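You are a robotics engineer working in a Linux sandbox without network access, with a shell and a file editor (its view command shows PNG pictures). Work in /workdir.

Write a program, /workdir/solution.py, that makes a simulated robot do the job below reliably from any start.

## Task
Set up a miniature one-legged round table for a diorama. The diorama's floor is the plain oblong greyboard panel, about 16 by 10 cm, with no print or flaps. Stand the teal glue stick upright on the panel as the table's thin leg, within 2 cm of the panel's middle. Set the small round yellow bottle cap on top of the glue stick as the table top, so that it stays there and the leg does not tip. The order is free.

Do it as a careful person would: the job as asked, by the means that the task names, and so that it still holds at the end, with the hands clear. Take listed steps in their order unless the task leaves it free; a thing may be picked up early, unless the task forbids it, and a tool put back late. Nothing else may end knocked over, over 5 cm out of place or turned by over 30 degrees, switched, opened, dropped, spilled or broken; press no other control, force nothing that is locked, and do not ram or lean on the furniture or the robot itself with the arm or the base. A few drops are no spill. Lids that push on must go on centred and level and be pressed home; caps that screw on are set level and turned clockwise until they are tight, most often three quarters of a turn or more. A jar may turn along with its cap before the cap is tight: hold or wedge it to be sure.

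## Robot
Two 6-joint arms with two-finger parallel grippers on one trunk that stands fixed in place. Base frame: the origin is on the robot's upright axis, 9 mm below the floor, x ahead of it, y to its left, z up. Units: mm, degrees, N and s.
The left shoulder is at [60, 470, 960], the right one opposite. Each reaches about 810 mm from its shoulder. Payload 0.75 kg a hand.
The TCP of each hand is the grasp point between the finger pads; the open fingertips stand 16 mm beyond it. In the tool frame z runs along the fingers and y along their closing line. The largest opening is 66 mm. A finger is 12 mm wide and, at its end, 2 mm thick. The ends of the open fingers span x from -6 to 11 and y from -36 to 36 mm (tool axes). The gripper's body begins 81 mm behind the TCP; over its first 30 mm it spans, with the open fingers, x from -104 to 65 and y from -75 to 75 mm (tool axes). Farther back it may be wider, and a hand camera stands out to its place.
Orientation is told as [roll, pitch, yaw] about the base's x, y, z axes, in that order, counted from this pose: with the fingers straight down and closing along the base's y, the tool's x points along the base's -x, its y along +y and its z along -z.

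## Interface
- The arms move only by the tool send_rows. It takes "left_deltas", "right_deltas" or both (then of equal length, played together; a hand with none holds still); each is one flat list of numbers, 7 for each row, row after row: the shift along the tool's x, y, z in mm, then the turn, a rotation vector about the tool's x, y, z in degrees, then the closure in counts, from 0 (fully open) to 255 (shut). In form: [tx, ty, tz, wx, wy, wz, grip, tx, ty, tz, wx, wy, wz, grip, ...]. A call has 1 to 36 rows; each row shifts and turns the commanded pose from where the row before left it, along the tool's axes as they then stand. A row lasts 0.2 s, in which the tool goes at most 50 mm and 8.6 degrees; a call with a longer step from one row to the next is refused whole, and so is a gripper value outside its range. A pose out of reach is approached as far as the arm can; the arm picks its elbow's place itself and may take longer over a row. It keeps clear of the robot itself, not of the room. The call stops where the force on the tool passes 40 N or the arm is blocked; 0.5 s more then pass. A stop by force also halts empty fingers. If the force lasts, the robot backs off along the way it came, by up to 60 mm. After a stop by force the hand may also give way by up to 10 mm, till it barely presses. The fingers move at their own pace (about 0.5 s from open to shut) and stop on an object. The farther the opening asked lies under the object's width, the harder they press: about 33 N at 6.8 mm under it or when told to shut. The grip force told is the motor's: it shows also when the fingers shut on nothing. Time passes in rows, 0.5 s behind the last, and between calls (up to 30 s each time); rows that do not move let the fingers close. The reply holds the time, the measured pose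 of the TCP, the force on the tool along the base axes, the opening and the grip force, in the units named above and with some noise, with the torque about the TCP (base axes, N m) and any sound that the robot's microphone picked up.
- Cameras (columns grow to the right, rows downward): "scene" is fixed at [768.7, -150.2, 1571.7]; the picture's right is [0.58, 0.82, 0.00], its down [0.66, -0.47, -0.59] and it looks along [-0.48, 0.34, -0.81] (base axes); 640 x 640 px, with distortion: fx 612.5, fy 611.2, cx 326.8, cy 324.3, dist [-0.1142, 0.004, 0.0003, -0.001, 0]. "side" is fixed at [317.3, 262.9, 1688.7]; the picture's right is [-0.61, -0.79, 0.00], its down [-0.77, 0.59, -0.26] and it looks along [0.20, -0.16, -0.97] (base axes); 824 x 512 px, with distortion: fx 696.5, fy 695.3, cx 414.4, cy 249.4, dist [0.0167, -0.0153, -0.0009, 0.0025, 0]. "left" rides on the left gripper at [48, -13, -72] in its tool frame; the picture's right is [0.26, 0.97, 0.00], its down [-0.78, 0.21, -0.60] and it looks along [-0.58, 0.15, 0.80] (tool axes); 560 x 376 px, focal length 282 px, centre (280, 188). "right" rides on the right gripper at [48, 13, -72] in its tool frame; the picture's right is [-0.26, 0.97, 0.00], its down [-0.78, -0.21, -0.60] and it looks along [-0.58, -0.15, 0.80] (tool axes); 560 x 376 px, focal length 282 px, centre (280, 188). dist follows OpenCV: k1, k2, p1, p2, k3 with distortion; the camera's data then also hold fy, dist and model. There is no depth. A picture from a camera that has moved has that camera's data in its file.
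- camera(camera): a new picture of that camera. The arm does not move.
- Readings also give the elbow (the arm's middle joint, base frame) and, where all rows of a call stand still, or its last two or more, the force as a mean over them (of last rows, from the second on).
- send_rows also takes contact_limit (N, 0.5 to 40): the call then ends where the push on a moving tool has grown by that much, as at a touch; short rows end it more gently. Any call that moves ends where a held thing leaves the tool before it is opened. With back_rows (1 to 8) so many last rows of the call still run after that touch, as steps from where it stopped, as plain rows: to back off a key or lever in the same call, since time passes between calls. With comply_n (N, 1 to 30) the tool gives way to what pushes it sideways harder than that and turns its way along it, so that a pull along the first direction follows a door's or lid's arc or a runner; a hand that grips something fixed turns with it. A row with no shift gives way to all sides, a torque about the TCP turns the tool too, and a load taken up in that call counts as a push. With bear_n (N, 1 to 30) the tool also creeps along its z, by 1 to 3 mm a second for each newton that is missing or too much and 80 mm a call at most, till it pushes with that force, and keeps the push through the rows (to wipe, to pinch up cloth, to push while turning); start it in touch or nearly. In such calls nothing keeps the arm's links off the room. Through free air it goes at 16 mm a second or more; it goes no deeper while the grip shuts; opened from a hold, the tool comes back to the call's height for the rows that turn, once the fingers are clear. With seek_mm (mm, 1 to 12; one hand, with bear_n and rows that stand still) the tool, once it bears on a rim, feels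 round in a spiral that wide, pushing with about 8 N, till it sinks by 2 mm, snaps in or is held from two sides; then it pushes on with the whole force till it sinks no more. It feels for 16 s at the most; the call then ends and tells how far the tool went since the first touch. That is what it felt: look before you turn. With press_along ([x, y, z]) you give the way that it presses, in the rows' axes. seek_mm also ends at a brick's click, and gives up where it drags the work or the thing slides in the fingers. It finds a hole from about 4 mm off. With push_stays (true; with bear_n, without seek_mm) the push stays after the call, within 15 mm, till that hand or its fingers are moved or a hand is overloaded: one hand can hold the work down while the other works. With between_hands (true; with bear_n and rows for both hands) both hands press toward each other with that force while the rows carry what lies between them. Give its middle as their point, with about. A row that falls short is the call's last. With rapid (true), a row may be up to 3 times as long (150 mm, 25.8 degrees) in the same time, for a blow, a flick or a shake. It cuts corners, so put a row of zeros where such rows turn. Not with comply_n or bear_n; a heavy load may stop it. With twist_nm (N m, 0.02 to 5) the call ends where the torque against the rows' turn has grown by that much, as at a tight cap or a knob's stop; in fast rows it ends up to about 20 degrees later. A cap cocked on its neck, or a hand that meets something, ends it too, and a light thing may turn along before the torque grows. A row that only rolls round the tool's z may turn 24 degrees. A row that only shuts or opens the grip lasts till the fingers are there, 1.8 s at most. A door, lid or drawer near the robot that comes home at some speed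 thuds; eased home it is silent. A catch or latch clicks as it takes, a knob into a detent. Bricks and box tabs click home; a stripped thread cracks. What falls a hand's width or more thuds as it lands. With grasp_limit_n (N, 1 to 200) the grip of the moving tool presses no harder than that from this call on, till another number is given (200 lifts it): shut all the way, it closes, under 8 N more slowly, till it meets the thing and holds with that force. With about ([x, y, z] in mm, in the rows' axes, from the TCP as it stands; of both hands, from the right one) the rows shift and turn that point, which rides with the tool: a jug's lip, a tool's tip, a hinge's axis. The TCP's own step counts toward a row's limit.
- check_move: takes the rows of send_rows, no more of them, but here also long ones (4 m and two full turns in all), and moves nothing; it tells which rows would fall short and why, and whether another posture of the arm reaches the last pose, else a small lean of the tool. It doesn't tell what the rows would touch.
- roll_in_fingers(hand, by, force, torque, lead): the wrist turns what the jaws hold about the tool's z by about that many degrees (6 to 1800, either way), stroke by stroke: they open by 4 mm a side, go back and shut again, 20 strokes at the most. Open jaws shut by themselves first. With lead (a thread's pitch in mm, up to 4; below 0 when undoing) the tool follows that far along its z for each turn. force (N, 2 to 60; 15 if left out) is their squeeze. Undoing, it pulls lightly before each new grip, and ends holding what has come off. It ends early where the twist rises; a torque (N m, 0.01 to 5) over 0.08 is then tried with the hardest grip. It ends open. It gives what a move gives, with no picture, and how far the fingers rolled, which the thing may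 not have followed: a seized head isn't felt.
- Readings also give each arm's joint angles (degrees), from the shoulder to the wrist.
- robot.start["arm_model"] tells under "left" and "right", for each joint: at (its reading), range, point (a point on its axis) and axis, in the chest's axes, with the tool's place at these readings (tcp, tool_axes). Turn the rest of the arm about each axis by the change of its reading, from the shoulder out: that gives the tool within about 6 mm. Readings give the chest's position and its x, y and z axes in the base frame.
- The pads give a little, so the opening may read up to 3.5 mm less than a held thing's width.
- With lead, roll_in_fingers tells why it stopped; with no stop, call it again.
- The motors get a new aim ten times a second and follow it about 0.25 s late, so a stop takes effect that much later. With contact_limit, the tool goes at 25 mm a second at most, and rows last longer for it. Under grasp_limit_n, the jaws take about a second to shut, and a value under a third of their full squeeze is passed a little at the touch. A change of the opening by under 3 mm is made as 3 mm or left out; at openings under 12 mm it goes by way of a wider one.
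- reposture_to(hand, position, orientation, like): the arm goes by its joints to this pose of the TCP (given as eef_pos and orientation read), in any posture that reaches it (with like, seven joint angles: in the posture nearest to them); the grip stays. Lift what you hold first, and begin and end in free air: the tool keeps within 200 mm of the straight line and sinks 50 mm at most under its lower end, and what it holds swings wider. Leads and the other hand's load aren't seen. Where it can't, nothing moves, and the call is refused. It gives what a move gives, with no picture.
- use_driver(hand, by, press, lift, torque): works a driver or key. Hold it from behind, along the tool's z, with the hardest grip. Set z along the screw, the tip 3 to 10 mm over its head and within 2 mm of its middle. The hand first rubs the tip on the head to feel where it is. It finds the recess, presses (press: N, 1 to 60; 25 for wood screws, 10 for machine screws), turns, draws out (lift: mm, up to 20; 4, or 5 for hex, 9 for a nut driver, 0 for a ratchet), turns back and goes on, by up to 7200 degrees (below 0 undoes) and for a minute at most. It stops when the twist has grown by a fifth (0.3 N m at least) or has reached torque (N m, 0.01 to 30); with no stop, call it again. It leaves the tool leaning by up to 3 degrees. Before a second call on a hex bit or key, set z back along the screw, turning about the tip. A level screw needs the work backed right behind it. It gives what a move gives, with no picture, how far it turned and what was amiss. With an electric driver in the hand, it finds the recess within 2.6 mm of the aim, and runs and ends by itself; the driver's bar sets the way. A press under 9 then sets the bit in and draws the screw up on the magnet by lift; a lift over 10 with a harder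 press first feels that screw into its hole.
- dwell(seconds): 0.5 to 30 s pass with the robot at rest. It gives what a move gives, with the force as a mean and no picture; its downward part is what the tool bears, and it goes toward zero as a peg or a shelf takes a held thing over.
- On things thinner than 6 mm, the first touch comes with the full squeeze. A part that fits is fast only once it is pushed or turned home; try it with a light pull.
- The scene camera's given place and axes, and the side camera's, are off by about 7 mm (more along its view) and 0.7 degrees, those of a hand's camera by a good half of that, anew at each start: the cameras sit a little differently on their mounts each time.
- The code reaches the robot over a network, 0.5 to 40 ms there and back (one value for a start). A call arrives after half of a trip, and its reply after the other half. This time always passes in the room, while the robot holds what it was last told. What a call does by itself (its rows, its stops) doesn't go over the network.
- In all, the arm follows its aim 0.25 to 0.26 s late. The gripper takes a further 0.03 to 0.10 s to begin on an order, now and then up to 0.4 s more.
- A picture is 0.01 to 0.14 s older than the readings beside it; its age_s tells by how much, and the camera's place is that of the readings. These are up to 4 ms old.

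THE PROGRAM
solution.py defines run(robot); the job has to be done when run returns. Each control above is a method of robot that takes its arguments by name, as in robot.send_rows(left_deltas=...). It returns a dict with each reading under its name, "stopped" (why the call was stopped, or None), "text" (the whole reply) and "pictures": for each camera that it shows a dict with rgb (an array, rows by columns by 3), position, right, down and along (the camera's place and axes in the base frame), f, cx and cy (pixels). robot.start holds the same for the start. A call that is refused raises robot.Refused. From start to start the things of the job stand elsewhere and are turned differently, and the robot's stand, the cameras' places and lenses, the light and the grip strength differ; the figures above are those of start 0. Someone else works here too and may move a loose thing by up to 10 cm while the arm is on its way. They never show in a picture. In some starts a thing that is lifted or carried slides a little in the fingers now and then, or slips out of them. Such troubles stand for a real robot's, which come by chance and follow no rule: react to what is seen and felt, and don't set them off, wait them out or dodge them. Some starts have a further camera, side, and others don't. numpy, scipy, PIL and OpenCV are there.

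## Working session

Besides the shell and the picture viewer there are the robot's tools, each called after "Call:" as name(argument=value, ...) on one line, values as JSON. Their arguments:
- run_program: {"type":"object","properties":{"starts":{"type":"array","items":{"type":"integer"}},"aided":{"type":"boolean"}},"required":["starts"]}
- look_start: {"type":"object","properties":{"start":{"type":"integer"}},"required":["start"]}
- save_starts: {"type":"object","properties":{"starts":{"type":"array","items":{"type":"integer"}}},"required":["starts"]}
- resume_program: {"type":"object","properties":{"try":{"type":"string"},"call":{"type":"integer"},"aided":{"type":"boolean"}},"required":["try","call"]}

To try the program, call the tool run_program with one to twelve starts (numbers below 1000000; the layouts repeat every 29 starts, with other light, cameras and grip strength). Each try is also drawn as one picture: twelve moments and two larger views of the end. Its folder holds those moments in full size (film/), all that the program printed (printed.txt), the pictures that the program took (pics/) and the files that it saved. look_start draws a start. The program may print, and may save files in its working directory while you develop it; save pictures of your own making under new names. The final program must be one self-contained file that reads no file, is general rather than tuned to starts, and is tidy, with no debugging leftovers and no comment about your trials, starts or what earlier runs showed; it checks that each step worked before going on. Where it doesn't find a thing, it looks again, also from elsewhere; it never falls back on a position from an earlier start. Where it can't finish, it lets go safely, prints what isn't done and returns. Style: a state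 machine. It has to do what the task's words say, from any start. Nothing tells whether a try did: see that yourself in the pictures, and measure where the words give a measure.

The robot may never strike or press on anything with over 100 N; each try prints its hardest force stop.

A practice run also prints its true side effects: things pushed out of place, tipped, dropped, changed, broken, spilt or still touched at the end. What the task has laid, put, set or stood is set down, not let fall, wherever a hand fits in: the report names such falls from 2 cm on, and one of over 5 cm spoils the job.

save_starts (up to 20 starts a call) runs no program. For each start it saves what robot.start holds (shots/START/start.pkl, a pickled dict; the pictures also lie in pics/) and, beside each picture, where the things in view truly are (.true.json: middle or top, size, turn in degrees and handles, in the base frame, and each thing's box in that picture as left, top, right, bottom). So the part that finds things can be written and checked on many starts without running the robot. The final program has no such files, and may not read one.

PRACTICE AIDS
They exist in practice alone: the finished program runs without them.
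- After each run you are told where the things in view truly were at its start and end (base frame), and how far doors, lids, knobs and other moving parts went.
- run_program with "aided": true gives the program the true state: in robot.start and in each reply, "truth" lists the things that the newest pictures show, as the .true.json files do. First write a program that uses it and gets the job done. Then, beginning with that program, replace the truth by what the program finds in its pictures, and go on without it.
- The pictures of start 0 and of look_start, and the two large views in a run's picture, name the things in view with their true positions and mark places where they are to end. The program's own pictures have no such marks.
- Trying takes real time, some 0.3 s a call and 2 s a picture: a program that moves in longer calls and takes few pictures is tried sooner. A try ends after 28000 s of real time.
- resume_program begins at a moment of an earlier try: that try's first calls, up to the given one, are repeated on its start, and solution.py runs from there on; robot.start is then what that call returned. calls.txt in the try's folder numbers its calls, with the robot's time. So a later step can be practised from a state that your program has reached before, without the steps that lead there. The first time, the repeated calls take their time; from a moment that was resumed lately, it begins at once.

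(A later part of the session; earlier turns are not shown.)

```bash
cd /workdir && cat dev/p0_head.py dev/dbg.py dev/p1_arm.py
```

```text
"""Stand the glue stick on the greyboard panel and set the bottle cap on top of it.

The arms' readings are some degrees off, so every hand picture is tied to the other
pictures by the speckle of the bench top; that gives the hand's true pose.  The things
are measured in the same pictures, and a state machine (class Job) does the work.

Units are mm and degrees.  A pose is a 4 x 4 matrix in the base frame.
"""
import itertools
from dataclasses import dataclass, replace

import cv2
import numpy as np
from scipy import ndimage
from scipy.optimize import least_squares
from scipy.spatial.transform import Rotation

UP = np.array([0.0, 0.0, 1.0])
FINGERS_DOWN = np.diag([-1.0, 1.0, -1.0])
FULL_GAP = 66.0
TIP_BEYOND_TCP = 16.0


class Setback(Exception):
    """A step did not work out; the job has to look again."""


# ------------------------------------------------------------------ geometry

def unit(vector):
    vector = np.asarray(vector, float)
    return vector / np.maximum(np.linalg.norm(vector, axis=-1, keepdims=True), 1e-9)


def length(vector):
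    return float(np.linalg.norm(vector))


def heading(degrees):
    """The level unit vector at this angle from the base's x axis."""
    return np.array([np.cos(np.radians(degrees)), np.sin(np.radians(degrees)), 0.0])


def bearing(vector):
    return float(np.degrees(np.arctan2(vector[1], vector[0])))


def turn(rotation_vector):
    return cv2.Rodrigues(np.radians(np.asarray(rotation_vector, float)))[0]


def turn_of(matrix):
    return Rotation.from_matrix(matrix[:3, :3]).as_rotvec(degrees=True)


def make_pose(position, axes):
    pose = np.eye(4)
    pose[:3, :3], pose[:3, 3] = axes, position
    return pose


def inverse(pose):
    return make_pose(-pose[:3, :3].T @ pose[:3, 3], pose[:3, :3].T)


def carry(pose, points):
    """Points given in the pose's own frame, in the outer frame."""
    return np.asarray(points, float) @ pose[:3, :3].T + pose[:3, 3]


def shifted(pose, shift):
    return make_pose(pose[:3, 3] + shift, pose[:3, :3])


def hand_axes(yaw, lean=0.0, side_lean=0.0):
    """Tool axes with the fingers leaning from straight down toward the heading yaw."""
    return turn([0, 0, yaw]) @ turn([side_lean, 0, 0]) @ turn([0, -lean, 0]) @ FINGERS_DOWN


def between(first, last, step, step_angle):
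    """Poses on the straight way from first (left out) to last."""
    shift = last[:3, 3] - first[:3, 3]
    swing = turn_of(last[:3, :3] @ first[:3, :3].T)
    count = int(np.ceil(max(length(shift) / step, length(swing) / step_angle, 1)))
    return [make_pose(first[:3, 3] + part * shift, turn(part * swing) @ first[:3, :3])
            for part in np.arange(1, count + 1) / count]


def dbg(*a):  #DBG
    print(*[np.round(x, 1).tolist() if isinstance(x, (np.ndarray, float, np.floating)) else x for x in a])  #DBG
# ------------------------------------------------------------------ the arms

class Kinematics:
    """One arm's joints: waist, shoulder, elbow, forearm roll, wrist pitch, wrist roll."""

    def __init__(self, model, chest):
        points = np.array(model["point"], float)
        shoulder, elbow, wrist = points[1], points[3], points[5]
        self.shoulder = shoulder + chest
        self.upper, self.fore = length(elbow - shoulder), length(wrist - elbow)
        self.hand = length(model["tcp"] - wrist)
        bend = np.degrees(np.arccos(unit(elbow - shoulder) @ unit(wrist - elbow)))
        crook = model["at"][3] - bend
        ranges = np.delete(np.array(model["range"], float), 2, axis=0)
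        self.low, self.high = ranges.T + [0, crook, -crook, 0, 0, 0]

    def links(self, joints):
        """The places of the elbow and the wrist, and the forearm's axes."""
        waist = turn([0, 0, joints[0]])
        forearm = waist @ turn([0, joints[1] + joints[2], 0])
        elbow = self.shoulder + self.upper * (waist @ turn([0, joints[1], 0]))[:, 2]
        return elbow, elbow + self.fore * forearm[:, 2], forearm

    def pose(self, joints):
        _, wrist, forearm = self.links(joints)
        axes = forearm @ turn([0, 0, joints[3]]) @ turn([0, joints[4], 0]) @ turn([0, 0, joints[5]])
        return make_pose(wrist + self.hand * axes[:, 2], axes)

    def joints(self, pose):
        """The elbow-up joints for a pose; the elbow comes out straight if it is too far."""
        wrist = pose[:3, 3] - self.hand * pose[:3, 2] - self.shoulder
        cosine = (wrist @ wrist - self.upper ** 2 - self.fore ** 2) / (2 * self.upper * self.fore)
        bend = np.arccos(np.clip(cosine, -1, 1))
        lift = np.arctan2(length(wrist[:2]), wrist[2]) - np.arctan2(
            self.fore * np.sin(bend), self.upper + self.fore * np.cos(bend))
        waist = bearing(wrist)
        rest = (turn([0, 0, waist]) @ turn([0, np.degrees(lift + bend), 0])).T @ pose[:3, :3]
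        return np.array([waist, *np.degrees([
            lift, bend, np.arctan2(rest[1, 2], rest[0, 2]),
            np.arccos(np.clip(rest[2, 2], -1, 1)), np.arctan2(rest[2, 1], -rest[2, 0])])])

    def spare(self, joints):
        """Degrees left to the nearest joint limit, straight elbow or straight wrist."""
        return min((joints - self.low).min(), (self.high - joints).min(),
                   joints[2] - 15.0, joints[4] - 8.0)


class Arm:
    """Moves one hand to true poses, leading each joint by what its friction holds back."""

    LEAD_FORWARD = (0.15, 0.55, 0.35, 0.25, 0.2, 0.3)
    LEAD_BACK = (-0.15, -1.9, -0.3, -0.25, -0.5, -0.3)
    ROWS_PER_CALL = 36

    def __init__(self, robot, side):
        self.robot, self.side = robot, side
        self.kinematics = Kinematics(robot.start["arm_model"][side], robot.start["chest position"])
        self.take_readings(robot.start)
        self.commanded = self.read_pose
        self.error = np.eye(4)          # the true tool pose in the frame of the read one
        self.leads = np.array([self.LEAD_BACK, self.LEAD_FORWARD])
        self.way = np.full(6, 0.5)      # per joint: 0 last driven back, 1 forward
        self.leads -= self.lead()
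        self.closure = 0.0

    def take_readings(self, reply):
        axes = Rotation.from_euler("xyz", reply[self.side + "_orientation"], degrees=True)
        self.read_pose = make_pose(reply[self.side + "_eef_pos"], axes.as_matrix() @ FINGERS_DOWN)
        self.joints = self.kinematics.joints(self.read_pose)
        self.gap = reply[self.side + "_finger_gap"]

    @property
    def pose(self):
        return self.read_pose @ self.error

    def lead(self):
        return self.leads[0] + self.way * (self.leads[1] - self.leads[0])

    def joints_for(self, pose):
        return self.kinematics.joints(pose @ inverse(self.error))

    def send(self, poses, **options):
        """Play commanded poses, one a row."""
        for first in range(0, len(poses), self.ROWS_PER_CALL):
            rows = []
            for pose in poses[first:first + self.ROWS_PER_CALL]:
                step = inverse(self.commanded) @ pose
                rows += [*step[:3, 3], *turn_of(step), self.closure]
                self.commanded = pose
            deltas = {self.side + "_deltas": [float(value) for value in rows]}
            reply = self.robot.send_rows(**deltas, **options)
            self.take_readings(reply)
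            self.reply = reply  #DBG
            if reply["stopped"]:
                self.commanded = self.read_pose
                raise Setback(reply["stopped"])

    def follow(self, path):
        """Go through a list of joint sets, one a row, and learn from where the arm ends up."""
        start = last = self.joints
        poses = [self.commanded]
        for joints in path:
            if self.kinematics.spare(joints) < -6:
                raise Setback("the way is out of the %s arm's reach" % self.side)
            self.way = np.clip(self.way + (joints - last) / 0.15, 0, 1)
            poses += between(poses[-1], self.kinematics.pose(joints + self.lead()), 48, 8.3)
            last = joints
        self.send(poses[1:])
        missing = np.clip(last - self.joints, -0.8, 0.8) * (np.abs(last - start) > 0.1)
        self.leads += 0.7 * missing * np.array([1 - self.way, self.way])

    def move(self, *goals, step=20.0):
        """Go in straight lines through true poses, step mm a row."""
        poses = [self.pose]
        for goal in goals:
            poses += between(poses[-1], goal, step, 5.0)
        self.follow([self.joints_for(pose) for pose in poses[1:]])
        dbg('   move', self.side, goals[-1][:3, 3], 'miss', self.pose[:3, 3] - goals[-1][:3, 3], turn_of(self.pose @ inverse(goals[-1])), 'F', np.linalg.norm(self.reply[self.side + '_ft_force']))  #DBG

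    def set_gap(self, gap, force=200.0, rows=3):
        self.closure = 255.0 * (1 - min(gap, FULL_GAP) / FULL_GAP)
        self.send([self.commanded] * rows, grasp_limit_n=force)
```

```bash
cd /workdir && cat dev/p2_view.py
```

```text
# ------------------------------------------------------------------ pictures and the bench

def blur(image, sigma):
    return cv2.GaussianBlur(image, (0, 0), sigma)


def disc(radius):
    return cv2.getStructuringElement(cv2.MORPH_ELLIPSE, (2 * radius + 1, 2 * radius + 1))


def sample(image, pixels):
    """The image's values at a two-dimensional array of (column, row) places; 0 outside."""
    return cv2.remap(image, pixels.astype(np.float32), None, cv2.INTER_LINEAR)


def level_grid(low, high, cell, height):
    x, y = np.mgrid[low[0]:high[0]:cell, low[1]:high[1]:cell]
    return np.dstack([x, y, np.full_like(x, height)])


class View:
    """One picture, its colours scaled to the bench's white, and its camera's pose."""

    def __init__(self, name, picture):
        self.name = name
        self.fixed = name not in ("left", "right")
        axes = np.array([picture["right"], picture["down"], picture["along"]], float).T
        self.told = make_pose(picture["position"], Rotation.from_matrix(axes).as_matrix())
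        self.pose = self.told
        self.focal = np.array([picture["f"], picture.get("fy", picture["f"])], float)
        self.centre = np.array([picture["cx"], picture["cy"]], float) - 0.5
        self.distortion = np.array(picture.get("dist", [0] * 5), float)
        rgb = np.asarray(picture["rgb"], np.float32)
        grey = rgb.mean(axis=2)
        self.rgb = rgb / np.median(rgb[grey >= 0.7 * np.percentile(grey, 95)], axis=0).clip(1)
        self.grey = self.rgb.mean(axis=2)
        self.soft = blur(self.rgb, 1.0)
        pale = self.soft.min(axis=2) > np.maximum(0.33, 0.5 * self.soft.max(axis=2))
        self.pale = cv2.erode(pale.astype(np.float32), disc(3))
        red, green, blue = np.moveaxis(self.soft, 2, 0)
        teal = (np.minimum(green, blue) > 1.3 * red + 0.03) & (blue < 1.45 * green)
        yellow = (blue < 0.7 * green - 0.025) & (green > 0.74 * red) & (green < 1.1 * red)
        dark = (self.soft.max(axis=2) < 0.3) & ~teal & ~yellow
        self.masks = {"teal": np.uint8(teal), "yellow": np.uint8(yellow), "dark": np.uint8(dark)}
        self.outlines = {"teal": self.outline("teal", 0), "yellow": self.outline("yellow", 2)}
        self.tied = False
        self.info = []  #DBG

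    def outline(self, colour, lacking):
        """Exact edge points of one colour's patches, left out where something may hide them."""
        mask = cv2.morphologyEx(self.masks[colour], cv2.MORPH_CLOSE, disc(1))
        contours = cv2.findContours(mask, cv2.RETR_EXTERNAL, cv2.CHAIN_APPROX_NONE)[0]
        points = np.concatenate([[[0, 0]]] + [c[:, 0] for c in contours if len(c) > 12])
        slope_down, slope_right = np.gradient(blur(np.float32(mask), 1.5))
        outward = -unit(np.dstack([slope_right, slope_down])[points[:, 1], points[:, 0]])
        offsets = np.arange(-4, 5.1, 0.5)
        lines = points[:, None] + offsets[:, None] * outward[:, None]
        profile = sample(self.soft[..., lacking].copy(), lines)
        rise = np.maximum(profile[:, 2:] - profile[:, :-2], 0)
        peak = np.maximum(rise - 0.6 * rise.max(axis=1, keepdims=True), 1e-9)
        points = points + outward * (peak @ offsets[1:-1] / peak.sum(axis=1))[:, None]
        hiding = self.masks["yellow"] if self.fixed else self.masks["yellow"] | self.masks["dark"]
        clear = sample(1 - hiding, lines[:, -3:]).all(axis=1)
        return points[clear & (rise.max(axis=1) > 0.02)]

    def patches(self, colour):
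        """The middle and the area of each patch of one colour."""
        _, _, stats, middles = cv2.connectedComponentsWithStats(self.masks[colour])
        return [(m, area) for m, area in zip(middles[1:], stats[1:, cv2.CC_STAT_AREA]) if area >= 30]

    def marked(self, colour, points):
        return sample(self.masks[colour], self.project(np.reshape(points, (1, -1, 3))))[0] > 0

    @property
    def eye(self):
        return self.pose[:3, 3]

    def project(self, points):
        local = (points - self.eye) @ self.pose[:3, :3]
        depth = np.maximum(local[..., 2], 1e-3)
        x, y = local[..., 0] / depth, local[..., 1] / depth
        if self.distortion.any():
            k1, k2, p1, p2, k3 = self.distortion
            x, y = np.clip(x, -3, 3), np.clip(y, -3, 3)
            r2 = np.minimum(x * x + y * y, 1.2)
            gain = 1 + r2 * (k1 + r2 * (k2 + r2 * k3))
            x, y = (x * gain + 2 * p1 * x * y + p2 * (r2 + 2 * x * x),
                    y * gain + 2 * p2 * x * y + p1 * (r2 + 2 * y * y))
        return np.clip(np.stack([x, y], axis=-1) * self.focal + self.centre, -9999, 9999)

    def shows(self, points, margin=0):
        pixels = self.project(points)
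        return ((pixels >= margin) & (pixels <= np.array(self.grey.shape[::-1]) - 1 - margin)).all(-1)

    def rays(self, pixels):
        """Unit directions in the base frame through these pixels."""
        flat = ((np.asarray(pixels, float) - self.centre) / self.focal).reshape(-1, 1, 2)
        flat = cv2.undistortPoints(flat, np.eye(3), self.distortion)[:, 0]
        return unit(np.c_[flat, np.ones(len(flat))]) @ self.pose[:3, :3].T

    def at_height(self, pixels, height):
        rays = self.rays(pixels)
        return self.eye + rays * ((height - self.eye[2]) / np.minimum(rays[:, 2:], -0.02))

    def grain(self, points):
        """About how many mm of a level surface one pixel covers at these points."""
        offset = points - self.eye
        slant = np.linalg.norm(offset, axis=-1) / np.maximum(-offset[..., 2], 1)
        return np.abs(offset @ self.pose[:3, 2]) / self.focal[0] * slant ** 0.75

    def bench_points(self, height):
        """A loose raster of the points where this picture may show the bench top."""
        rows, columns = np.nonzero(self.pale[::12, ::12])
        pixels = np.r_[np.c_[columns, rows] * 12, [self.centre]]
        points = self.at_height(pixels, height)
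        return points[self.grain(points) < 4.0]

    def speckle(self, grid, cell, contrast=0.025):
        """The fine pattern of the pale surfaces on a level grid, and where it is valid."""
        pixels, grain = self.project(grid), self.grain(grid)
        valid = ((sample(self.pale, pixels) > 0.99) & (grain < 3 * cell)).astype(np.float32)
        shade = np.log(self.grey + 0.03)
        coarse = np.clip(cell / grain / 1.5 - 0.6, 0, 1).astype(np.float32)
        shade = coarse * sample(blur(shade, 1.2), pixels) + (1 - coarse) * sample(shade, pixels)
        fine, wide = (blur(shade * valid, s) / (blur(valid, s) + 1e-6) for s in (1.0, 4.0))
        return np.tanh((fine - wide) / contrast) * valid, valid


def match_patches(first, second, size, reach):
    """Where patches of one speckle image lie in another: places, shifts and weights."""
    (image, valid), (other, other_valid) = first, second
    other = np.pad(other, reach)
    covered = cv2.blur(valid * cv2.dilate(other_valid, np.ones((reach, reach))), (size, size)) > 0.65
    places, shifts, weights = [], [], []
    for row in range(0, image.shape[0] - size, size // 2):
        for column in range(0, image.shape[1] - size, size // 2):
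            if not covered[row + size // 2, column + size // 2]:
                continue
            patch = image[row:row + size, column:column + size]
            window = other[row:row + size + 2 * reach, column:column + size + 2 * reach]
            likeness = cv2.matchTemplate(window, patch, cv2.TM_CCORR_NORMED)
            _, best, _, (c, r) = cv2.minMaxLoc(likeness)
            if best < 0.45 or min(r, c) == 0 or max(r, c) == 2 * reach:
                continue
            near = likeness[r - 1:r + 2, c - 1:c + 2]
            mixed = (near[0, 2] + near[2, 0] - near[0, 0] - near[2, 2]) / 4
            sharpness = np.array([[2 * best - near[0, 1] - near[2, 1], mixed],
                                  [mixed, 2 * best - near[1, 0] - near[1, 2]]])
            if np.linalg.eigvalsh(sharpness)[0] < 0.02:
                continue
            slope = np.array([near[2, 1] - near[0, 1], near[1, 2] - near[1, 0]]) / 2
            places.append(np.array([row, column]) + ndimage.center_of_mass(patch ** 2))
            shifts.append(np.array([r, c]) - reach + np.linalg.solve(sharpness, slope))
            weights.append(np.linalg.cholesky(sharpness * 25 * best / (1.1 - best)).T)
    return np.reshape(places, (-1, 2)), np.reshape(shifts, (-1, 2)), np.reshape(weights, (-1, 2, 2))


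class Tie:
    """Spots of the bench top that two views both show."""

    def __init__(self, view, other, points, other_points, weights):
        self.views = (view, other)
        self.rays = carry(inverse(view.pose), points)
        self.other_rays = carry(inverse(other.pose), other_points)
        self.weights = weights * (view.eye[2] - points[0, 2])

    def misfit(self, height, pose, other_pose):
        def spots(camera, rays):
            rays = rays @ camera[:3, :3].T
            return camera[:2, 3] + rays[:, :2] * ((height - camera[2, 3]) / rays[:, 2:])
        apart = spots(pose, self.rays) - spots(other_pose, self.other_rays)
        return np.einsum("nij,nj->ni", self.weights, apart / (pose[2, 3] - height))

    def trust(self, misfit):
        return 1 / np.sqrt(1 + (misfit ** 2).sum(axis=1, keepdims=True) / 1.5) ** 1.5

    def agreeing(self, height):
        misfit = self.misfit(height, *(view.pose for view in self.views))
        return int((np.linalg.norm(misfit, axis=1) < 2).sum())


class Expectation:
    """A camera's expected pose: in the base frame, or else as seen from a second view."""

    def __init__(self, views, pose, shift, angle):
        self.views, self.undo = views, inverse(pose)
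        self.spread = np.array([[shift] * 3, [angle] * 3])

    def misfit(self, _, pose, origin=np.eye(4)):
        error = self.undo @ inverse(origin) @ pose
        angles = np.degrees(cv2.Rodrigues(error[:3, :3])[0][:, 0])
        return np.array([error[:3, 3], angles]) / self.spread

    def trust(self, _):
        return 1.0


class Bench:
    """The bench top's height and the true poses of all pictures, adjusted together."""

    ADJUSTED = 20       # so many of the newest views stay free

    def __init__(self, height):
        self.height = height
        self.views, self.links = [], []

    def last_view(self, name):
        return next((view for view in reversed(self.views) if view.name == name), None)

    def add(self, view, step=np.eye(4)):
        """Find a view's true pose; step is its camera's move since its last picture."""
        last, travel = self.last_view(view.name), length(step[:3, 3]) + 3 * length(turn_of(step))
        if last is None:
            spread = (5.0, 0.45) if view.fixed else (7.0, 3.0)
            self.links.append(Expectation((view,), view.told, *spread))
        else:
            spread = (0.02, 0.002) if view.fixed else (0.4 + 0.012 * travel, 0.1 + 0.002 * travel)
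            self.links.append(Expectation((view, last), step, *spread))
            view.pose = last.pose @ step
        known = last is not None and last.tied
        others = [] if known and view.fixed else self.partners(view)
        self.views.append(view)
        if others:
            self.register(view, others, widely=not known or travel > 60)
        view.tied = view.tied or (known and travel < 150)
        return view

    def register(self, view, others, widely):
        free = self.views[-self.ADJUSTED:]
        before = self.height, [other.pose for other in free]
        if widely:
            self.adjust([view], self.rough_ties(view, others[:3]))
        for reach, adjusted in ((7, [view]), (3, free)):
            ties = list(filter(None, (self.tie(view, other, reach) for other in others)))
            self.adjust(adjusted, ties)
        good = [tie for tie in ties if tie.agreeing(self.height) >= max(8, 0.5 * len(tie.rays))]
        view.info = [(self.views.index(t.views[1]), t.agreeing(self.height), len(t.rays)) for t in ties]  #DBG
        self.links += good
        for tie in good:
            tie.views[0].tied = tie.views[1].tied = True
        if not good:
            self.height = before[0]
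            for other, pose in zip(free, before[1]):
                other.pose = pose
        elif len(good) < len(ties):
            self.adjust(free)

    def partners(self, view):
        """The earlier views that show this view's part of the bench best, from different places."""
        points = view.bench_points(self.height)
        if len(points) < 20:
            return []

        def worth(other):
            seen = sample(other.pale, other.project(points[None]))[0]
            return float(np.mean(seen / np.maximum(other.grain(points), 0.8 + view.grain(points) / 2)))
        others = [other for other in self.views if not (view.fixed and other.name == view.name)]
        chosen = []
        for other in sorted([o for o in others if o.tied] or others, key=worth, reverse=True):
            if all(length(other.eye - taken.eye) > 45 for taken in chosen):
                chosen.append(other)
        if chosen and not chosen[0].tied:
            return chosen[:1]
        return chosen[:3] + [other for other in chosen[3:] if other.fixed][:1]

    def matches(self, view, other, cell, size, reach):
        points = view.bench_points(self.height)
        points = points[(view.grain(points) < 3 * cell) & other.shows(points, -30)]
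        if len(points) < 20:
            return np.zeros((0, 3)), np.zeros((0, 3)), np.zeros((0, 2, 2))
        margin = (reach + 6) * cell
        grid = level_grid(points.min(0) - margin, points.max(0) + margin, cell, self.height)
        places, shifts, weights = match_patches(
            view.speckle(grid, cell), other.speckle(grid, cell), size, reach)
        here, there = (grid[0, 0] + np.pad(p * cell, ((0, 0), (0, 1))) for p in (places, places + shifts))
        return here, there, weights / cell

    def tie(self, view, other, reach):
        above = max(view.eye[2], other.eye[2]) - self.height
        here, there, weights = self.matches(view, other, np.clip(above / 220, 0.7, 1.4), 26, reach)
        return Tie(view, other, here, there, weights) if len(here) >= 8 else None

    def rough_ties(self, view, others):
        """Ties from a wide search, cut down to the matches that agree with each other."""
        cell = np.clip((view.eye[2] - self.height) / 160, 1.2, 2.0)
        ties = []
        for other in others:
            here, there, weights = self.matches(view, other, cell, 28, 40)
            if len(here) < 8:
                continue
            _, agree = cv2.estimateAffine2D(here[:, :2].copy(), there[:, :2].copy(),
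                                            ransacReprojThreshold=2.5 * cell, maxIters=5000)
            agree = agree[:, 0] > 0
            if agree.sum() >= max(8, 0.2 * len(here)):
                ties.append(Tie(view, other, here[agree], there[agree], weights[agree] / 2))
        return ties

    def adjust(self, free, trial_ties=()):
        """Gauss-Newton steps on the free views' poses and, if all views are free, the height."""
        slots = {id(view): 6 * index for index, view in enumerate(free)}
        links = [link for link in [*self.links, *trial_ties] if any(id(v) in slots for v in link.views)]

        def nudged(pose, change):
            return make_pose(pose[:3, 3] + change[:3], turn(change[3:]) @ pose[:3, :3])
        for round_ in range(12):
            normal, pull = np.eye(6 * len(free) + 1) * 1e-6, np.zeros(6 * len(free) + 1)
            normal[-1, -1] = 1e-4 if len(free) == len(self.views) else 1e12
            for link in links:
                poses = [view.pose for view in link.views]
                misfit = link.misfit(self.height, *poses)
                trust = 1.0 if len(free) == 1 and round_ == 0 else link.trust(misfit)
                columns, changed = [-1], [link.misfit(self.height + 1e-3, *poses)]
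                for index, view in enumerate(link.views):
                    for axis in range(6 * (id(view) in slots)):
                        moved = list(poses)
                        moved[index] = nudged(view.pose, np.eye(6)[axis] * 1e-3)
                        columns.append(slots[id(view)] + axis)
                        changed.append(link.misfit(self.height, *moved))
                slopes = ((np.array(changed) - misfit) * trust).reshape(len(columns), -1) / 1e-3
                normal[np.ix_(columns, columns)] += slopes @ slopes.T
                pull[columns] -= slopes @ (misfit * trust).ravel()
            change = np.linalg.solve(normal, pull)
            self.height += change[-1]
            for view in free:
                view.pose = nudged(view.pose, change[slots[id(view)]:][:6])
            if np.abs(change).max() < 0.05 and round_ > 0:
                break
```

```bash
cd /workdir && cat dev/p3_things.py dev/p4_panel.py
```

```text
# ------------------------------------------------------------------ the stick and the cap

ROUND = np.array([heading(angle)[:2] for angle in range(0, 360, 8)]) * 1.0016


def across(axis):
    """Two unit vectors at right angles to the axis; the first is level if the axis is."""
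    first = unit(np.cross(UP if abs(axis[2]) < 0.7 else [0, 1, 0], axis))
    return np.array([first, np.cross(axis, first)])


def hull_distance(corners, pixels):
    """How far pixels lie outside the convex hull of the corners (below 0: inside)."""
    hull = corners[cv2.convexHull(np.float32(corners), returnPoints=False)[:, 0]]
    outward = unit(np.roll(hull, -1, axis=0) - hull) @ [[0, -1], [1, 0]]
    return (pixels @ outward.T - (hull * outward).sum(axis=1)).max(axis=1)


@dataclass(frozen=True)
class Kind:
    name: str
    colour: str
    bands: tuple        # the coloured stretches, as parts of the height; the widest first
    rounding: float     # of the top edge
    radius: float       # usual size, the first guess for the measured one
    height: float


STICK = Kind("glue stick", "teal", ((0.62, 1.0), (0.175, 0.205)), 3.0, 12.3, 96.0)
CAP = Kind("bottle cap", "yellow", ((0.0, 1.0),), 1.5, 15.6, 12.5)


@dataclass(frozen=True)
class Cylinder:
    kind: Kind
    middle: np.ndarray
    axis: np.ndarray    # from the foot to the top
    radius: float
    height: float

    def at(self, part):
        return self.middle + np.multiply.outer((np.asarray(part) - 0.5) * self.height, self.axis)

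    @property
    def foot(self):
        return self.at(0.0)

    @property
    def top(self):
        return self.at(1.0)

    @property
    def tilt(self):
        return float(np.degrees(np.arccos(np.clip(self.axis[2], -1, 1))))

    @property
    def lying(self):
        return self.tilt > 60

    @property
    def lowest(self):
        drop = abs(self.axis[2]) * self.height / 2 + length(self.axis[:2]) * self.radius
        return self.middle[2] - drop

    def moved(self, pose):
        return replace(self, middle=carry(pose, self.middle), axis=pose[:3, :3] @ self.axis)

    def outline_distance(self, view, pixels):
        """How far pixels lie outside the coloured parts as this view would show them."""
        ring, edge = ROUND @ across(self.axis), self.kind.rounding
        eye_part = (view.eye - self.foot) @ self.axis / self.height
        distances = []
        for low, high in self.kind.bands:
            circles = [(low, 0), (high, 0)] if high < 1 else [(low, 0)] + [
                (1 - edge * (1 - np.sin(a)) / self.height, edge * (1 - np.cos(a)))
                for a in np.radians([0, 30, 60, 90])]
            circles = [view.project(self.at(part) + ring * (self.radius - less)) for part, less in circles]
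            distance = hull_distance(np.concatenate(circles), pixels)
            if eye_part < low and low > 0:
                distance = np.maximum(distance, -hull_distance(circles[0], pixels))
            if eye_part > high and high < 1:
                distance = np.maximum(distance, -hull_distance(circles[-1], pixels))
            distances.append(distance)
        return np.min(distances, axis=0)

    def pixels_per_mm(self, view):
        return view.focal[0] / max((self.middle - view.eye) @ view.pose[:3, 2], 40.0)

    def support(self, view):
        """From -1 (the view shows that it is not there) to 1 (its whole outline is there)."""
        low, high = self.kind.bands[0]
        core = self.at(np.linspace(low, high, 5)[1:-1])
        sideways = unit(np.cross(self.axis, self.middle - view.eye)) * self.radius * 0.6
        core = np.concatenate([core, core + sideways, core - sideways])
        hidden = ~view.shows(core, 2) | view.marked("dark", core) | view.marked("yellow", core)
        wrong = ~hidden & ~view.marked(self.kind.colour, core)
        scale = self.pixels_per_mm(view)
        distance = self.outline_distance(view, view.outlines[self.kind.colour])
        around = (5.6 * self.radius + (high - low) * self.height) * scale
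        return min((np.abs(distance) < 1 + 0.7 * scale).sum() / around, 1.0) - wrong.mean()

    def fit(self, views, shift=20.0, rise=0.01, swing=(0.01, 0.01), size=1e-4, reach=10.0):
        """Fit to the outlines within reach mm.  The other figures tell how far it may be off:
        sideways and in height (mm), in its axis (degrees, see across) and in its size (parts).
        """
        spread = np.array([shift, shift, rise, *swing, size, size])
        sides = across(self.axis)

        def changed(amounts):
            change = amounts * spread
            grown = replace(self, radius=self.radius * np.exp(change[5]),
                            height=self.height * np.exp(change[6]))
            return replace(grown, middle=self.middle + change[:3] + UP * (self.lowest - grown.lowest),
                           axis=unit(self.axis + np.radians(change[3:5]) @ sides))

        def misfit(amounts, chosen):
            body, parts = changed(amounts), [amounts]
            for view, pixels, soft in chosen:
                distance = body.outline_distance(view, pixels)
                eased = np.sign(distance) * soft * np.sqrt(np.log1p((distance / soft) ** 2))
                parts.append(eased * min(1.5, 12 / np.sqrt(len(pixels))))
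            return np.concatenate(parts)

        amounts = np.zeros(7)
        for near in (reach, reach / 2, 1.0):
            body, chosen = changed(amounts), []
            for view in views:
                pixels, limit = view.outlines[self.kind.colour], 2 + near * body.pixels_per_mm(view)
                pixels = pixels[np.abs(body.outline_distance(view, pixels)) < limit]
                if len(pixels) >= 8:
                    chosen.append((view, pixels, limit / 5))
            amounts = least_squares(misfit, amounts, args=(chosen,), max_nfev=20, ftol=1e-4).x
        return changed(amounts)

    def fit_resting(self, views, size=0.06, reach=10.0):
        """Fit a thing that stands or lies on a level top."""
        return self.fit(views, swing=(20.0 if self.lying else 0.01, 0.01), size=size, reach=reach)


def guesses(like, view, level):
    """Ways in which a thing like this one could rest on the bench to give the view's patches."""
    low, high = like.kind.bands[0]
    for pixel, area in view.patches(like.kind.colour):
        spot = view.at_height([pixel], level + like.height * (low + high) / 2)[0]
        standing = replace(like, middle=np.r_[spot[:2], level + like.height / 2], axis=UP)
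        if not 0.3 < area / (np.pi * (like.radius * standing.pixels_per_mm(view)) ** 2) < 5:
            continue
        yield [standing]
        if like.kind is STICK:
            spot = view.at_height([pixel], level + like.radius)[0]
            yield [replace(like, middle=spot - axis * like.height * (low + high - 1) / 2, axis=axis)
                   for axis in map(heading, range(0, 360, 10))]


def ring_shows(stick, views):
    """How much more teal the stick's thin ring looks than the white on both sides of it."""
    total = 0.0
    for view in views:
        points = stick.at(np.linspace(-0.1, 0.45, 23))
        toward = view.eye - points
        points = points + unit(toward - np.outer(toward @ stick.axis, stick.axis)) * stick.radius
        red, green, blue = sample(view.soft, view.project(points[None]))[0].T
        teal = np.maximum(np.minimum(green, blue) - red, -0.02)
        total += max((teal[4:-4] - np.maximum(teal[:-8], teal[8:])).max(), 0)
    return total


def find_cylinder(like, views, level):
    """The best supported resting place of the stick or the cap, or None."""
    def merit(body):
        ring = 5 * ring_shows(body, views) if body.kind is STICK else 0
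        return sum(body.support(view) for view in views) + ring

    rough = [max(group, key=merit) for view in views for group in guesses(like, view, level)]
    rough = sorted((body for body in rough if 150 < body.middle[0] < 950), key=merit, reverse=True)
    found = [body.fit_resting(views) for body in rough[:5]]
    found = [body for body in found if abs(np.log(body.radius / like.kind.radius)) < 0.2
             and sum(body.support(view) for view in views) > 0.9]
    return max(found, key=merit, default=None)


# ------------------------------------------------------------------ the panel and the clutter

WORK_LOW, WORK_HIGH = np.array([220.0, -560.0]), np.array([860.0, 560.0])


@dataclass(frozen=True)
class Panel:
    middle: np.ndarray
    yaw: float
    half: np.ndarray
    merit: float

    THICKNESS = 2.0

    def covers(self, point, margin=0.0):
        offset = (point - self.middle) @ turn([0, 0, self.yaw])
        return bool((np.abs(offset[:2]) < self.half + margin).all())


def surface_maps(views, grid, cell):
    """Roughness, colour slopes (2 x 3) and coverage of the bench top, fused over the views."""
    total, weights = 0.0, 1e-6
    for view in views:
        pixels, grain = view.project(grid), view.grain(grid)
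        masks = view.masks
        plain = cv2.erode(1 - (masks["dark"] | masks["teal"] | masks["yellow"]), disc(3))
        valid = np.float32(sample(plain, pixels) * (grain < 4))[..., None]
        colour = np.log(sample(blur(view.rgb, 0.6), pixels) + 0.05) * valid
        fine, wide = (blur(colour, s) / (blur(valid, s)[..., None] + 1e-6) for s in (0.8, 2.5))
        weight = np.float32(cv2.erode(valid, disc(1)) / np.maximum(grain, 1.2) ** 2)[..., None]
        total = total + weight * np.dstack([(fine - wide).mean(axis=2), *np.gradient(fine, cell, axis=(0, 1))])
        weights = weights + weight
    maps = total / weights
    return np.dstack([np.minimum(np.abs(maps[..., 0]), 0.02), np.tanh(maps[..., 1:] / 0.01), weights > 0.01])


def best_oblong(maps, cell, yaw):
    """The best smooth oblong at this yaw with straight edges and a rough surround."""
    half_long, half_wide = round(80 / cell), round(47 / cell)
    to_map = turn([0, 0, yaw])[:2, :2]
    corners = np.array(list(itertools.product(*((0, n) for n in maps.shape[:2])))) @ to_map
    places = level_grid(corners.min(axis=0), corners.max(axis=0), 1.0, 0)[..., :2] @ to_map.T
    rough, seen = (sample(maps[..., index].copy(), places[..., ::-1]) for index in (0, 7))
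    slopes = [sample(maps[..., first:first + 3].copy(), places[..., ::-1]) for first in (1, 4)]

    def mean(image, rows, columns):
        return cv2.blur(image, (2 * columns + 1, 2 * rows + 1))

    def roughness(rows, columns):
        return np.log((mean(rough, rows, columns) + 3e-4) / (mean(seen, rows, columns) + 0.05))

    lines, edges, surrounds = [], [], []
    for axis, half, span in ((0, half_long, half_wide - 3), (1, half_wide, half_long - 3)):
        slope = slopes[0] * np.float32(to_map[0, axis]) + slopes[1] * np.float32(to_map[1, axis])
        lines.append(np.linalg.norm(mean(slope, *np.roll([0, span], axis)), axis=2))
        edge = np.log(ndimage.maximum_filter1d(lines[axis], 5, axis).clip(0.15, 0.9))
        band = roughness(*np.roll([4, span - 4], axis))
        edges += [np.roll(edge, sign * half, axis) for sign in (1, -1)]
        surrounds += [np.roll(band, sign * (half + 8), axis) for sign in (1, -1)]
    crease = ndimage.maximum_filter1d(lines[0], 2 * half_long - 13, 0)
    merit = (np.mean(edges, axis=0) - 0.5 * np.log(crease.clip(0.15, 0.9))
             + np.minimum(surrounds, np.log(0.007)).mean(axis=0) - roughness(half_long - 5, half_wide - 5))
    merit[mean(seen, half_long, half_wide) < 0.6] = -9
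    best = np.array(np.unravel_index(merit.argmax(), merit.shape))
    sides = []
    for line, middle, half in ((lines[0][:, best[1]], best[0], half_long), (lines[1][best[0]], best[1], half_wide)):
        nearby = middle + np.array([[-half], [half]]) + np.arange(-3, 4)
        sides.append(nearby[[0, 1], line.take(nearby, mode="clip").argmax(axis=1)])
    middle = to_map @ (corners.min(axis=0) + np.mean(sides, axis=1))
    return float(merit.max()), yaw, middle * cell, np.diff(sides)[:, 0] * cell / 2


def find_panel(views, level, low=WORK_LOW, high=WORK_HIGH):
    """The plain oblong panel between two corners of the bench, or None."""
    cell = 2.0
    grid = level_grid(low, high, cell, level + Panel.THICKNESS / 2)
    maps = np.float32(surface_maps(views, grid, cell))
    if HIDE is not None: maps[np.linalg.norm(grid[..., :2] - HIDE[:2], axis=2) < 60] = 0  #DBG

    def best_of(yaws):
        return max((best_oblong(maps, cell, yaw) for yaw in yaws), key=lambda result: result[0])
    yaw = best_of(range(0, 180, 3))[1]
    merit, yaw, middle, half = best_of(yaw + np.arange(-2, 3))
    dbg('  panel', low + middle, yaw, half * 2, 'merit %.2f' % merit)  #DBG
    return Panel(np.r_[low + middle, level + Panel.THICKNESS], yaw, half, merit) if merit > MIN_MERIT else None


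HIDE = None  #DBG
MIN_MERIT = -9  #DBG


class Clutter:
    """How high things stand on the bench: the space that no view sees through to bare bench."""

    CELL = 6.0
    LOW, HIGH = np.array([150.0, -800.0]), np.array([950.0, 800.0])

    def __init__(self, views, level):
        self.level = level
        self.grid = level_grid(self.LOW, self.HIGH, self.CELL, level)
        verdicts = [(view, *self.verdict(view)) for view in views]
        bare = sum(sample(flat, view.project(self.grid)) for view, flat, _ in verdicts) >= 2
        on_bench = np.zeros(bare.shape, np.uint8)
        if bare.any():
            cv2.fillConvexPoly(on_bench, cv2.convexHull(cv2.findNonZero(np.uint8(bare))), 1)
        solid = cv2.dilate(on_bench, disc(3)) > 0
        self.heights = np.zeros(bare.shape)
        for height in range(20, 260, 10):
            through = blocked = 0
            for view, flat, thing in verdicts:
                pixels = view.project(self.grid + UP * height)
                through, blocked = through + sample(flat, pixels), blocked + sample(thing, pixels)
            solid &= (through == 0) & (blocked >= 2)
            self.heights[solid] = height + 5
        self.heights[self.heights < 40] = 0

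    @staticmethod
    def verdict(view):
        """Masks of the pixels that show a flat pale surface, and of those that show a thing."""
        shade = np.log(view.soft + 0.05)
        tinted = np.ptp(shade - np.median(shade[view.pale > 0], axis=0), axis=2) > 0.22
        dark = cv2.dilate(view.masks["dark"], disc(3)) > 0
        stepped = cv2.morphologyEx(shade.mean(axis=2), cv2.MORPH_GRADIENT, disc(2)) > 0.13
        thing = np.uint8((tinted | stepped | (view.grey < 0.5)) & ~dark)
        thing = cv2.morphologyEx(thing, cv2.MORPH_CLOSE, disc(8))
        return cv2.erode(np.uint8((thing == 0) & ~dark), disc(1)), thing

    def top_near(self, radius, without=(), extra=()):
        """A map of the highest top within the radius, less some things and plus others."""
        heights = self.heights.copy()
        for body in (*without, *extra):
            for point in body.at([0.1, 0.5, 0.9]):
                heights[np.linalg.norm((self.grid - point)[..., :2], axis=2) < body.radius + 20] = 0
        for body in extra:
            for point in body.at([0.1, 0.5, 0.9]):
                near = np.linalg.norm((self.grid - point)[..., :2], axis=2) < body.radius
                heights[near] = 2 * body.middle[2] - body.lowest - self.level
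        return self.level + cv2.dilate(heights, disc(round(radius / self.CELL)))
```

```bash
cd /workdir && cat dev/lib.py dev/mk.py dev/pan.py dev/det.py dev/cal.py dev/tr.py dev/mont.py; cat solution.py | tail -80
```

```text
import glob,sys,time,pickle,json
sys.path.insert(0,'/workdir/dev')
from tr import *; from mont import mont
for f in ['/workdir/dev/p0_head.py','/workdir/dev/dbg.py']+sorted(glob.glob('/workdir/dev/p[1-9]*.py')): exec(compile(open(f).read(),f,'exec'))
np.set_printoptions(precision=1,suppress=True,linewidth=170)
cv2.setNumThreads(1)
from lib import *
import os
def bench(s,names=('scene','side','left','right')):
    S=start(s); B=Bench(800.)
    f=f'/tmp/b_{s}_{len(names)}.pkl'
    if os.path.exists(f):
        B.height,P=pickle.load(open(f,'rb'))
        for n,p in zip(names,P):
            v=View(n,S['pictures'][n]); v.pose,v.tied=p; B.views.append(v)
        return B
    for n in names: B.add(View(n,S['pictures'][n]))
    pickle.dump((B.height,[(v.pose,v.tied) for v in B.views]),open(f,'wb'))
    return B
from mk import *
import lib
lib.dbg=lambda *a:0
for s in map(int,sys.argv[2:]):
    B=bench(s,('scene','left','right','side')[:int(sys.argv[1])]); T=truth(s)['greyboard panel']; t=time.time()
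    V=[v for v in B.views if v.tied]
    lib.HIDE=None; p=find_panel(V,B.height); t=time.time()-t
    lib.HIDE=np.array(T['centre']); q=find_panel(V,B.height)
    print(s,len(V),(p.middle-T['centre'])[:2],(p.yaw-T['yaw']+90)%180-90,p.half*2,'%.2f  other %.2f'%(p.merit,q.merit),'%.1fs'%t)
from mk import *
for s in map(int,sys.argv[1:]):
    B=bench(s); T=truth(s); t=time.time(); o=''
    for K,n in ((CAP,'lid'),(STICK,'glue stick')):
        b=find_cylinder(Cylinder(K,UP,UP,K.radius,K.height),B.views,B.height)
        if b is None: o+=' | NONE'; continue
        o+=f" | {b.middle-T[n]['centre']} d{2*b.radius-T[n]['size'][1]:.1f} h{b.height-T[n]['size'][2]:.1f} {np.array([b.support(v) for v in B.views])}"
        if b.lying!=(T[n]['tilt']>45): o+=' WRONG'
        elif b.lying: o+=' yaw %.0f'%((bearing(b.axis)-T[n]['yaw'])%360)
    print(s,o,'%.1fs'%(time.time()-t))
from mk import *
for s in (11,24):
    S=start(s); B=Bench(800.)
    for n in ('scene','side','left','right'):
        v=B.add(View(n,S['pictures'][n])); print(s,n,v.info,round(B.height,1),[int(a) for m,a in v.patches('teal')][:9],[int(a) for m,a in v.patches('yellow')][:9])
ims=[]
for s in (4,5,7,8,10,20,23,26,28,33,34,36,38,39):
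    B=bench(s); T=truth(s)['glue stick']
    b=find_cylinder(Cylinder(STICK,UP,UP,12.3,96),B.views,B.height)
    v=max(B.views,key=lambda v:b.pixels_per_mm(v)*(b.support(v)>.6))
    h=np.arange(-5,115,.25); P=b.top-h[:,None]*b.axis
    t=v.eye-P; P=P+unit(t-np.outer(t@b.axis,b.axis))*b.radius
    r=sample(v.rgb,v.project(P[None]))[0]; tl=blur(r[None,:,1]-r[None,:,0],2)[0]
    e=h[120+np.argmin(np.gradient(tl)[120:220])]; ring=h[290+np.argmax(tl[290:])]
    print(s,T['size'],'teal len',e,round(e/T['size'][2],3),'ring from top',ring,'from foot',T['size'][2]-ring,round(1-ring/T['size'][2],3),'width',(tl[290:]>tl[290:].max()/2).sum()/4)
def tips(v):
    dark=v.soft.max(2)
    n,lab=cv2.connectedComponents(np.uint8(dark<.4))
    out=[]
    for x in (5,554):
        k=np.bincount(lab[200:,x],minlength=2)[1:].argmax()+1
        r,c=np.nonzero(lab==k); out.append(np.c_[c,r])
    return out
for h in ('left','right'):
    R=[]
    for s in range(40):
        S=start(s); v=View(h,S['pictures'][h]); rp=Arm(type('R',(),{'start':S}),h).read_pose
        v.pose=inverse(rp)@v.told; d=[]
        for px,sg in zip(tips(v),(-1,1)):
            ry=v.rays(px); el=np.arctan2(ry[:,0],ry[:,2])-sg*.5*ry[:,1]
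            d.append(ry[np.argmax(el)])
        d=np.array(d); d/=np.linalg.norm(d[:,[0,2]],axis=1,keepdims=True)
        k=S[h+'_finger_gap']/(d[1,1]-d[0,1]); P=v.eye+d*k
        R.append([*P.mean(0),length((P[1]-P[0])[[0,2]]),*v.eye])
    R=np.array(R); ok=(R[:,3]<3)&(abs(R[:,2]-14)<15); print(h,ok.sum(),R[ok].mean(0),R[ok].std(0))
import json,glob,pickle,numpy as np
def truth(s):
    T={}
    for f in sorted(glob.glob(f'/workdir/shots/{s}/pics/*.true.json')):
        for t in json.load(open(f))['things']:
            if 'size' in t: T.setdefault(t['name'],t)
    return T
def start(s): return pickle.load(open(f'/workdir/shots/{s}/start.pkl','rb'))
if __name__=='__main__':
    for s in range(40):
        T=truth(s); S=start(s)
        print(s, list(S['pictures']), S['left_eef_pos'],S['right_eef_pos'], S['pictures']['scene']['position'],S['pictures']['scene']['rgb'].shape)
        for n in ['glue stick','greyboard panel','lid']:
            t=T.get(n)
            print('    ',n, t and (t['centre'],t['size'],t['yaw'],t['tilt'],t['foot_top_z']))
        print('     ',[n for n in T if n not in ['glue stick','greyboard panel','lid']])
import sys,cv2,numpy as np
def mont(ims,cols,w,h=None,labels=None):
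    h=h or w
    rows=(len(ims)+cols-1)//cols
    M=np.zeros((rows*h,cols*w,3),np.uint8)
    for i,im in enumerate(ims):
        s=min(w/im.shape[1],h/im.shape[0])
        r=cv2.resize(im,None,fx=s,fy=s,interpolation=cv2.INTER_AREA if s<1 else cv2.INTER_CUBIC)[:h,:w]
        if labels: cv2.putText(r,str(labels[i]),(3,14),0,0.5,(0,0,255),1)
        M[i//cols*h:i//cols*h+r.shape[0],i%cols*w:i%cols*w+r.shape[1]]=r
    return M
if __name__=='__main__':
    out,cols,w,h=sys.argv[1],*map(int,sys.argv[2:5])
    fs=sys.argv[5:]
    cv2.imwrite(out,mont([cv2.imread(f) for f in fs],cols,w,h,['/'.join(f.split('/')[-3:]).replace('/pics','') for f in fs]))
    def take_readings(self, reply):
        axes = Rotation.from_euler("xyz", reply[self.side + "_orientation"], degrees=True)
        self.read_pose = make_pose(reply[self.side + "_eef_pos"], axes.as_matrix() @ FINGERS_DOWN)
        self.joints = self.kinematics.joints(self.read_pose)
        self.gap = reply[self.side + "_finger_gap"]

    @property
    def pose(self):
        return self.read_pose @ self.error

    def lead(self):
        return self.leads[0] + self.way * (self.leads[1] - self.leads[0])

    def joints_for(self, pose):
        return self.kinematics.joints(pose @ inverse(self.error))

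    def send(self, poses, **options):
        """Play commanded poses, one a row."""
        for first in range(0, len(poses), self.ROWS_PER_CALL):
            rows = []
            for pose in poses[first:first + self.ROWS_PER_CALL]:
                step = inverse(self.commanded) @ pose
                rows += [*step[:3, 3], *turn_of(step), self.closure]
                self.commanded = pose
            deltas = {self.side + "_deltas": [float(value) for value in rows]}
            reply = self.robot.send_rows(**deltas, **options)
            self.take_readings(reply)
            self.reply = reply  #DBG
            if reply["stopped"]:
                self.commanded = self.read_pose
                raise Setback(reply["stopped"])

    def follow(self, path):
        """Go through a list of joint sets, one a row, and learn from where the arm ends up."""
        start = last = self.joints
        poses = [self.commanded]
        for joints in path:
            if self.kinematics.spare(joints) < -6:
                raise Setback("the way is out of the %s arm's reach" % self.side)
            self.way = np.clip(self.way + (joints - last) / 0.15, 0, 1)
            poses += between(poses[-1], self.kinematics.pose(joints + self.lead()), 48, 8.3)
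            last = joints
        self.send(poses[1:])
        missing = np.clip(last - self.joints, -0.8, 0.8) * (np.abs(last - start) > 0.1)
        self.leads += 0.7 * missing * np.array([1 - self.way, self.way])

    def move(self, *goals, step=20.0):
        """Go in straight lines through true poses, step mm a row."""
        poses = [self.pose]
        for goal in goals:
            poses += between(poses[-1], goal, step, 5.0)
        self.follow([self.joints_for(pose) for pose in poses[1:]])
        dbg('   move', self.side, goals[-1][:3, 3], 'miss', self.pose[:3, 3] - goals[-1][:3, 3], turn_of(self.pose @ inverse(goals[-1])), 'F', np.linalg.norm(self.reply[self.side + '_ft_force']))  #DBG

    def set_gap(self, gap, force=200.0, rows=3):
        self.closure = 255.0 * (1 - min(gap, FULL_GAP) / FULL_GAP)
        self.send([self.commanded] * rows, grasp_limit_n=force)


def run(robot):
    import pickle
    A=Arm(robot,'left'); K=A.kinematics; LOG=[]
    p=np.array([470,130,930.]); yaw=bearing(p-K.shoulder); ax=hand_axes(yaw,20)
    g=make_pose(p+[0,0,100],ax)
    r=robot.reposture_to(hand='left',position=g[:3,3].tolist(),orientation=[0,-20,yaw],like=robot.start['left_joint angles'])
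    print(r['stopped'],r['clock']); A.take_readings(r); A.commanded=g
    q=K.joints(g); print((q-A.joints).round(2))
    def go(tag,d,n=1,pic=False):
        nonlocal q
        A.send([K.pose(q+np.array(d)*(i+1)/n) for i in range(n)]+[K.pose(q+d)]); q=q+d
        LOG.append((tag,q,A.joints,A.read_pose,robot.camera(camera='left')['pictures']['left'] if pic else None))
    go('down',K.joints(make_pose(p,ax))-q,6,True)
    for j in range(6):
        st=[.15,.45,.2,.2,.2,.3][j]
        for s in (1,-1,1):
            for i in range(8): go('j%d %d'%(j,s),np.eye(6)[j]*s*st,1,i==7)
    for yw,ln,h in [(yaw+50,20,0),(yaw+100,0,0),(yaw-60,20,0),(yaw,50,0),(yaw,20,0),(yaw,20,-30),(yaw,20,-60)]:
        d=K.joints(make_pose(p+[0,0,h],hand_axes(yw,ln)))-q
        go('pose',d,int(abs(d).max()/5)+3,True)
    pickle.dump((robot.start,LOG),open('log.pkl','wb'))
```

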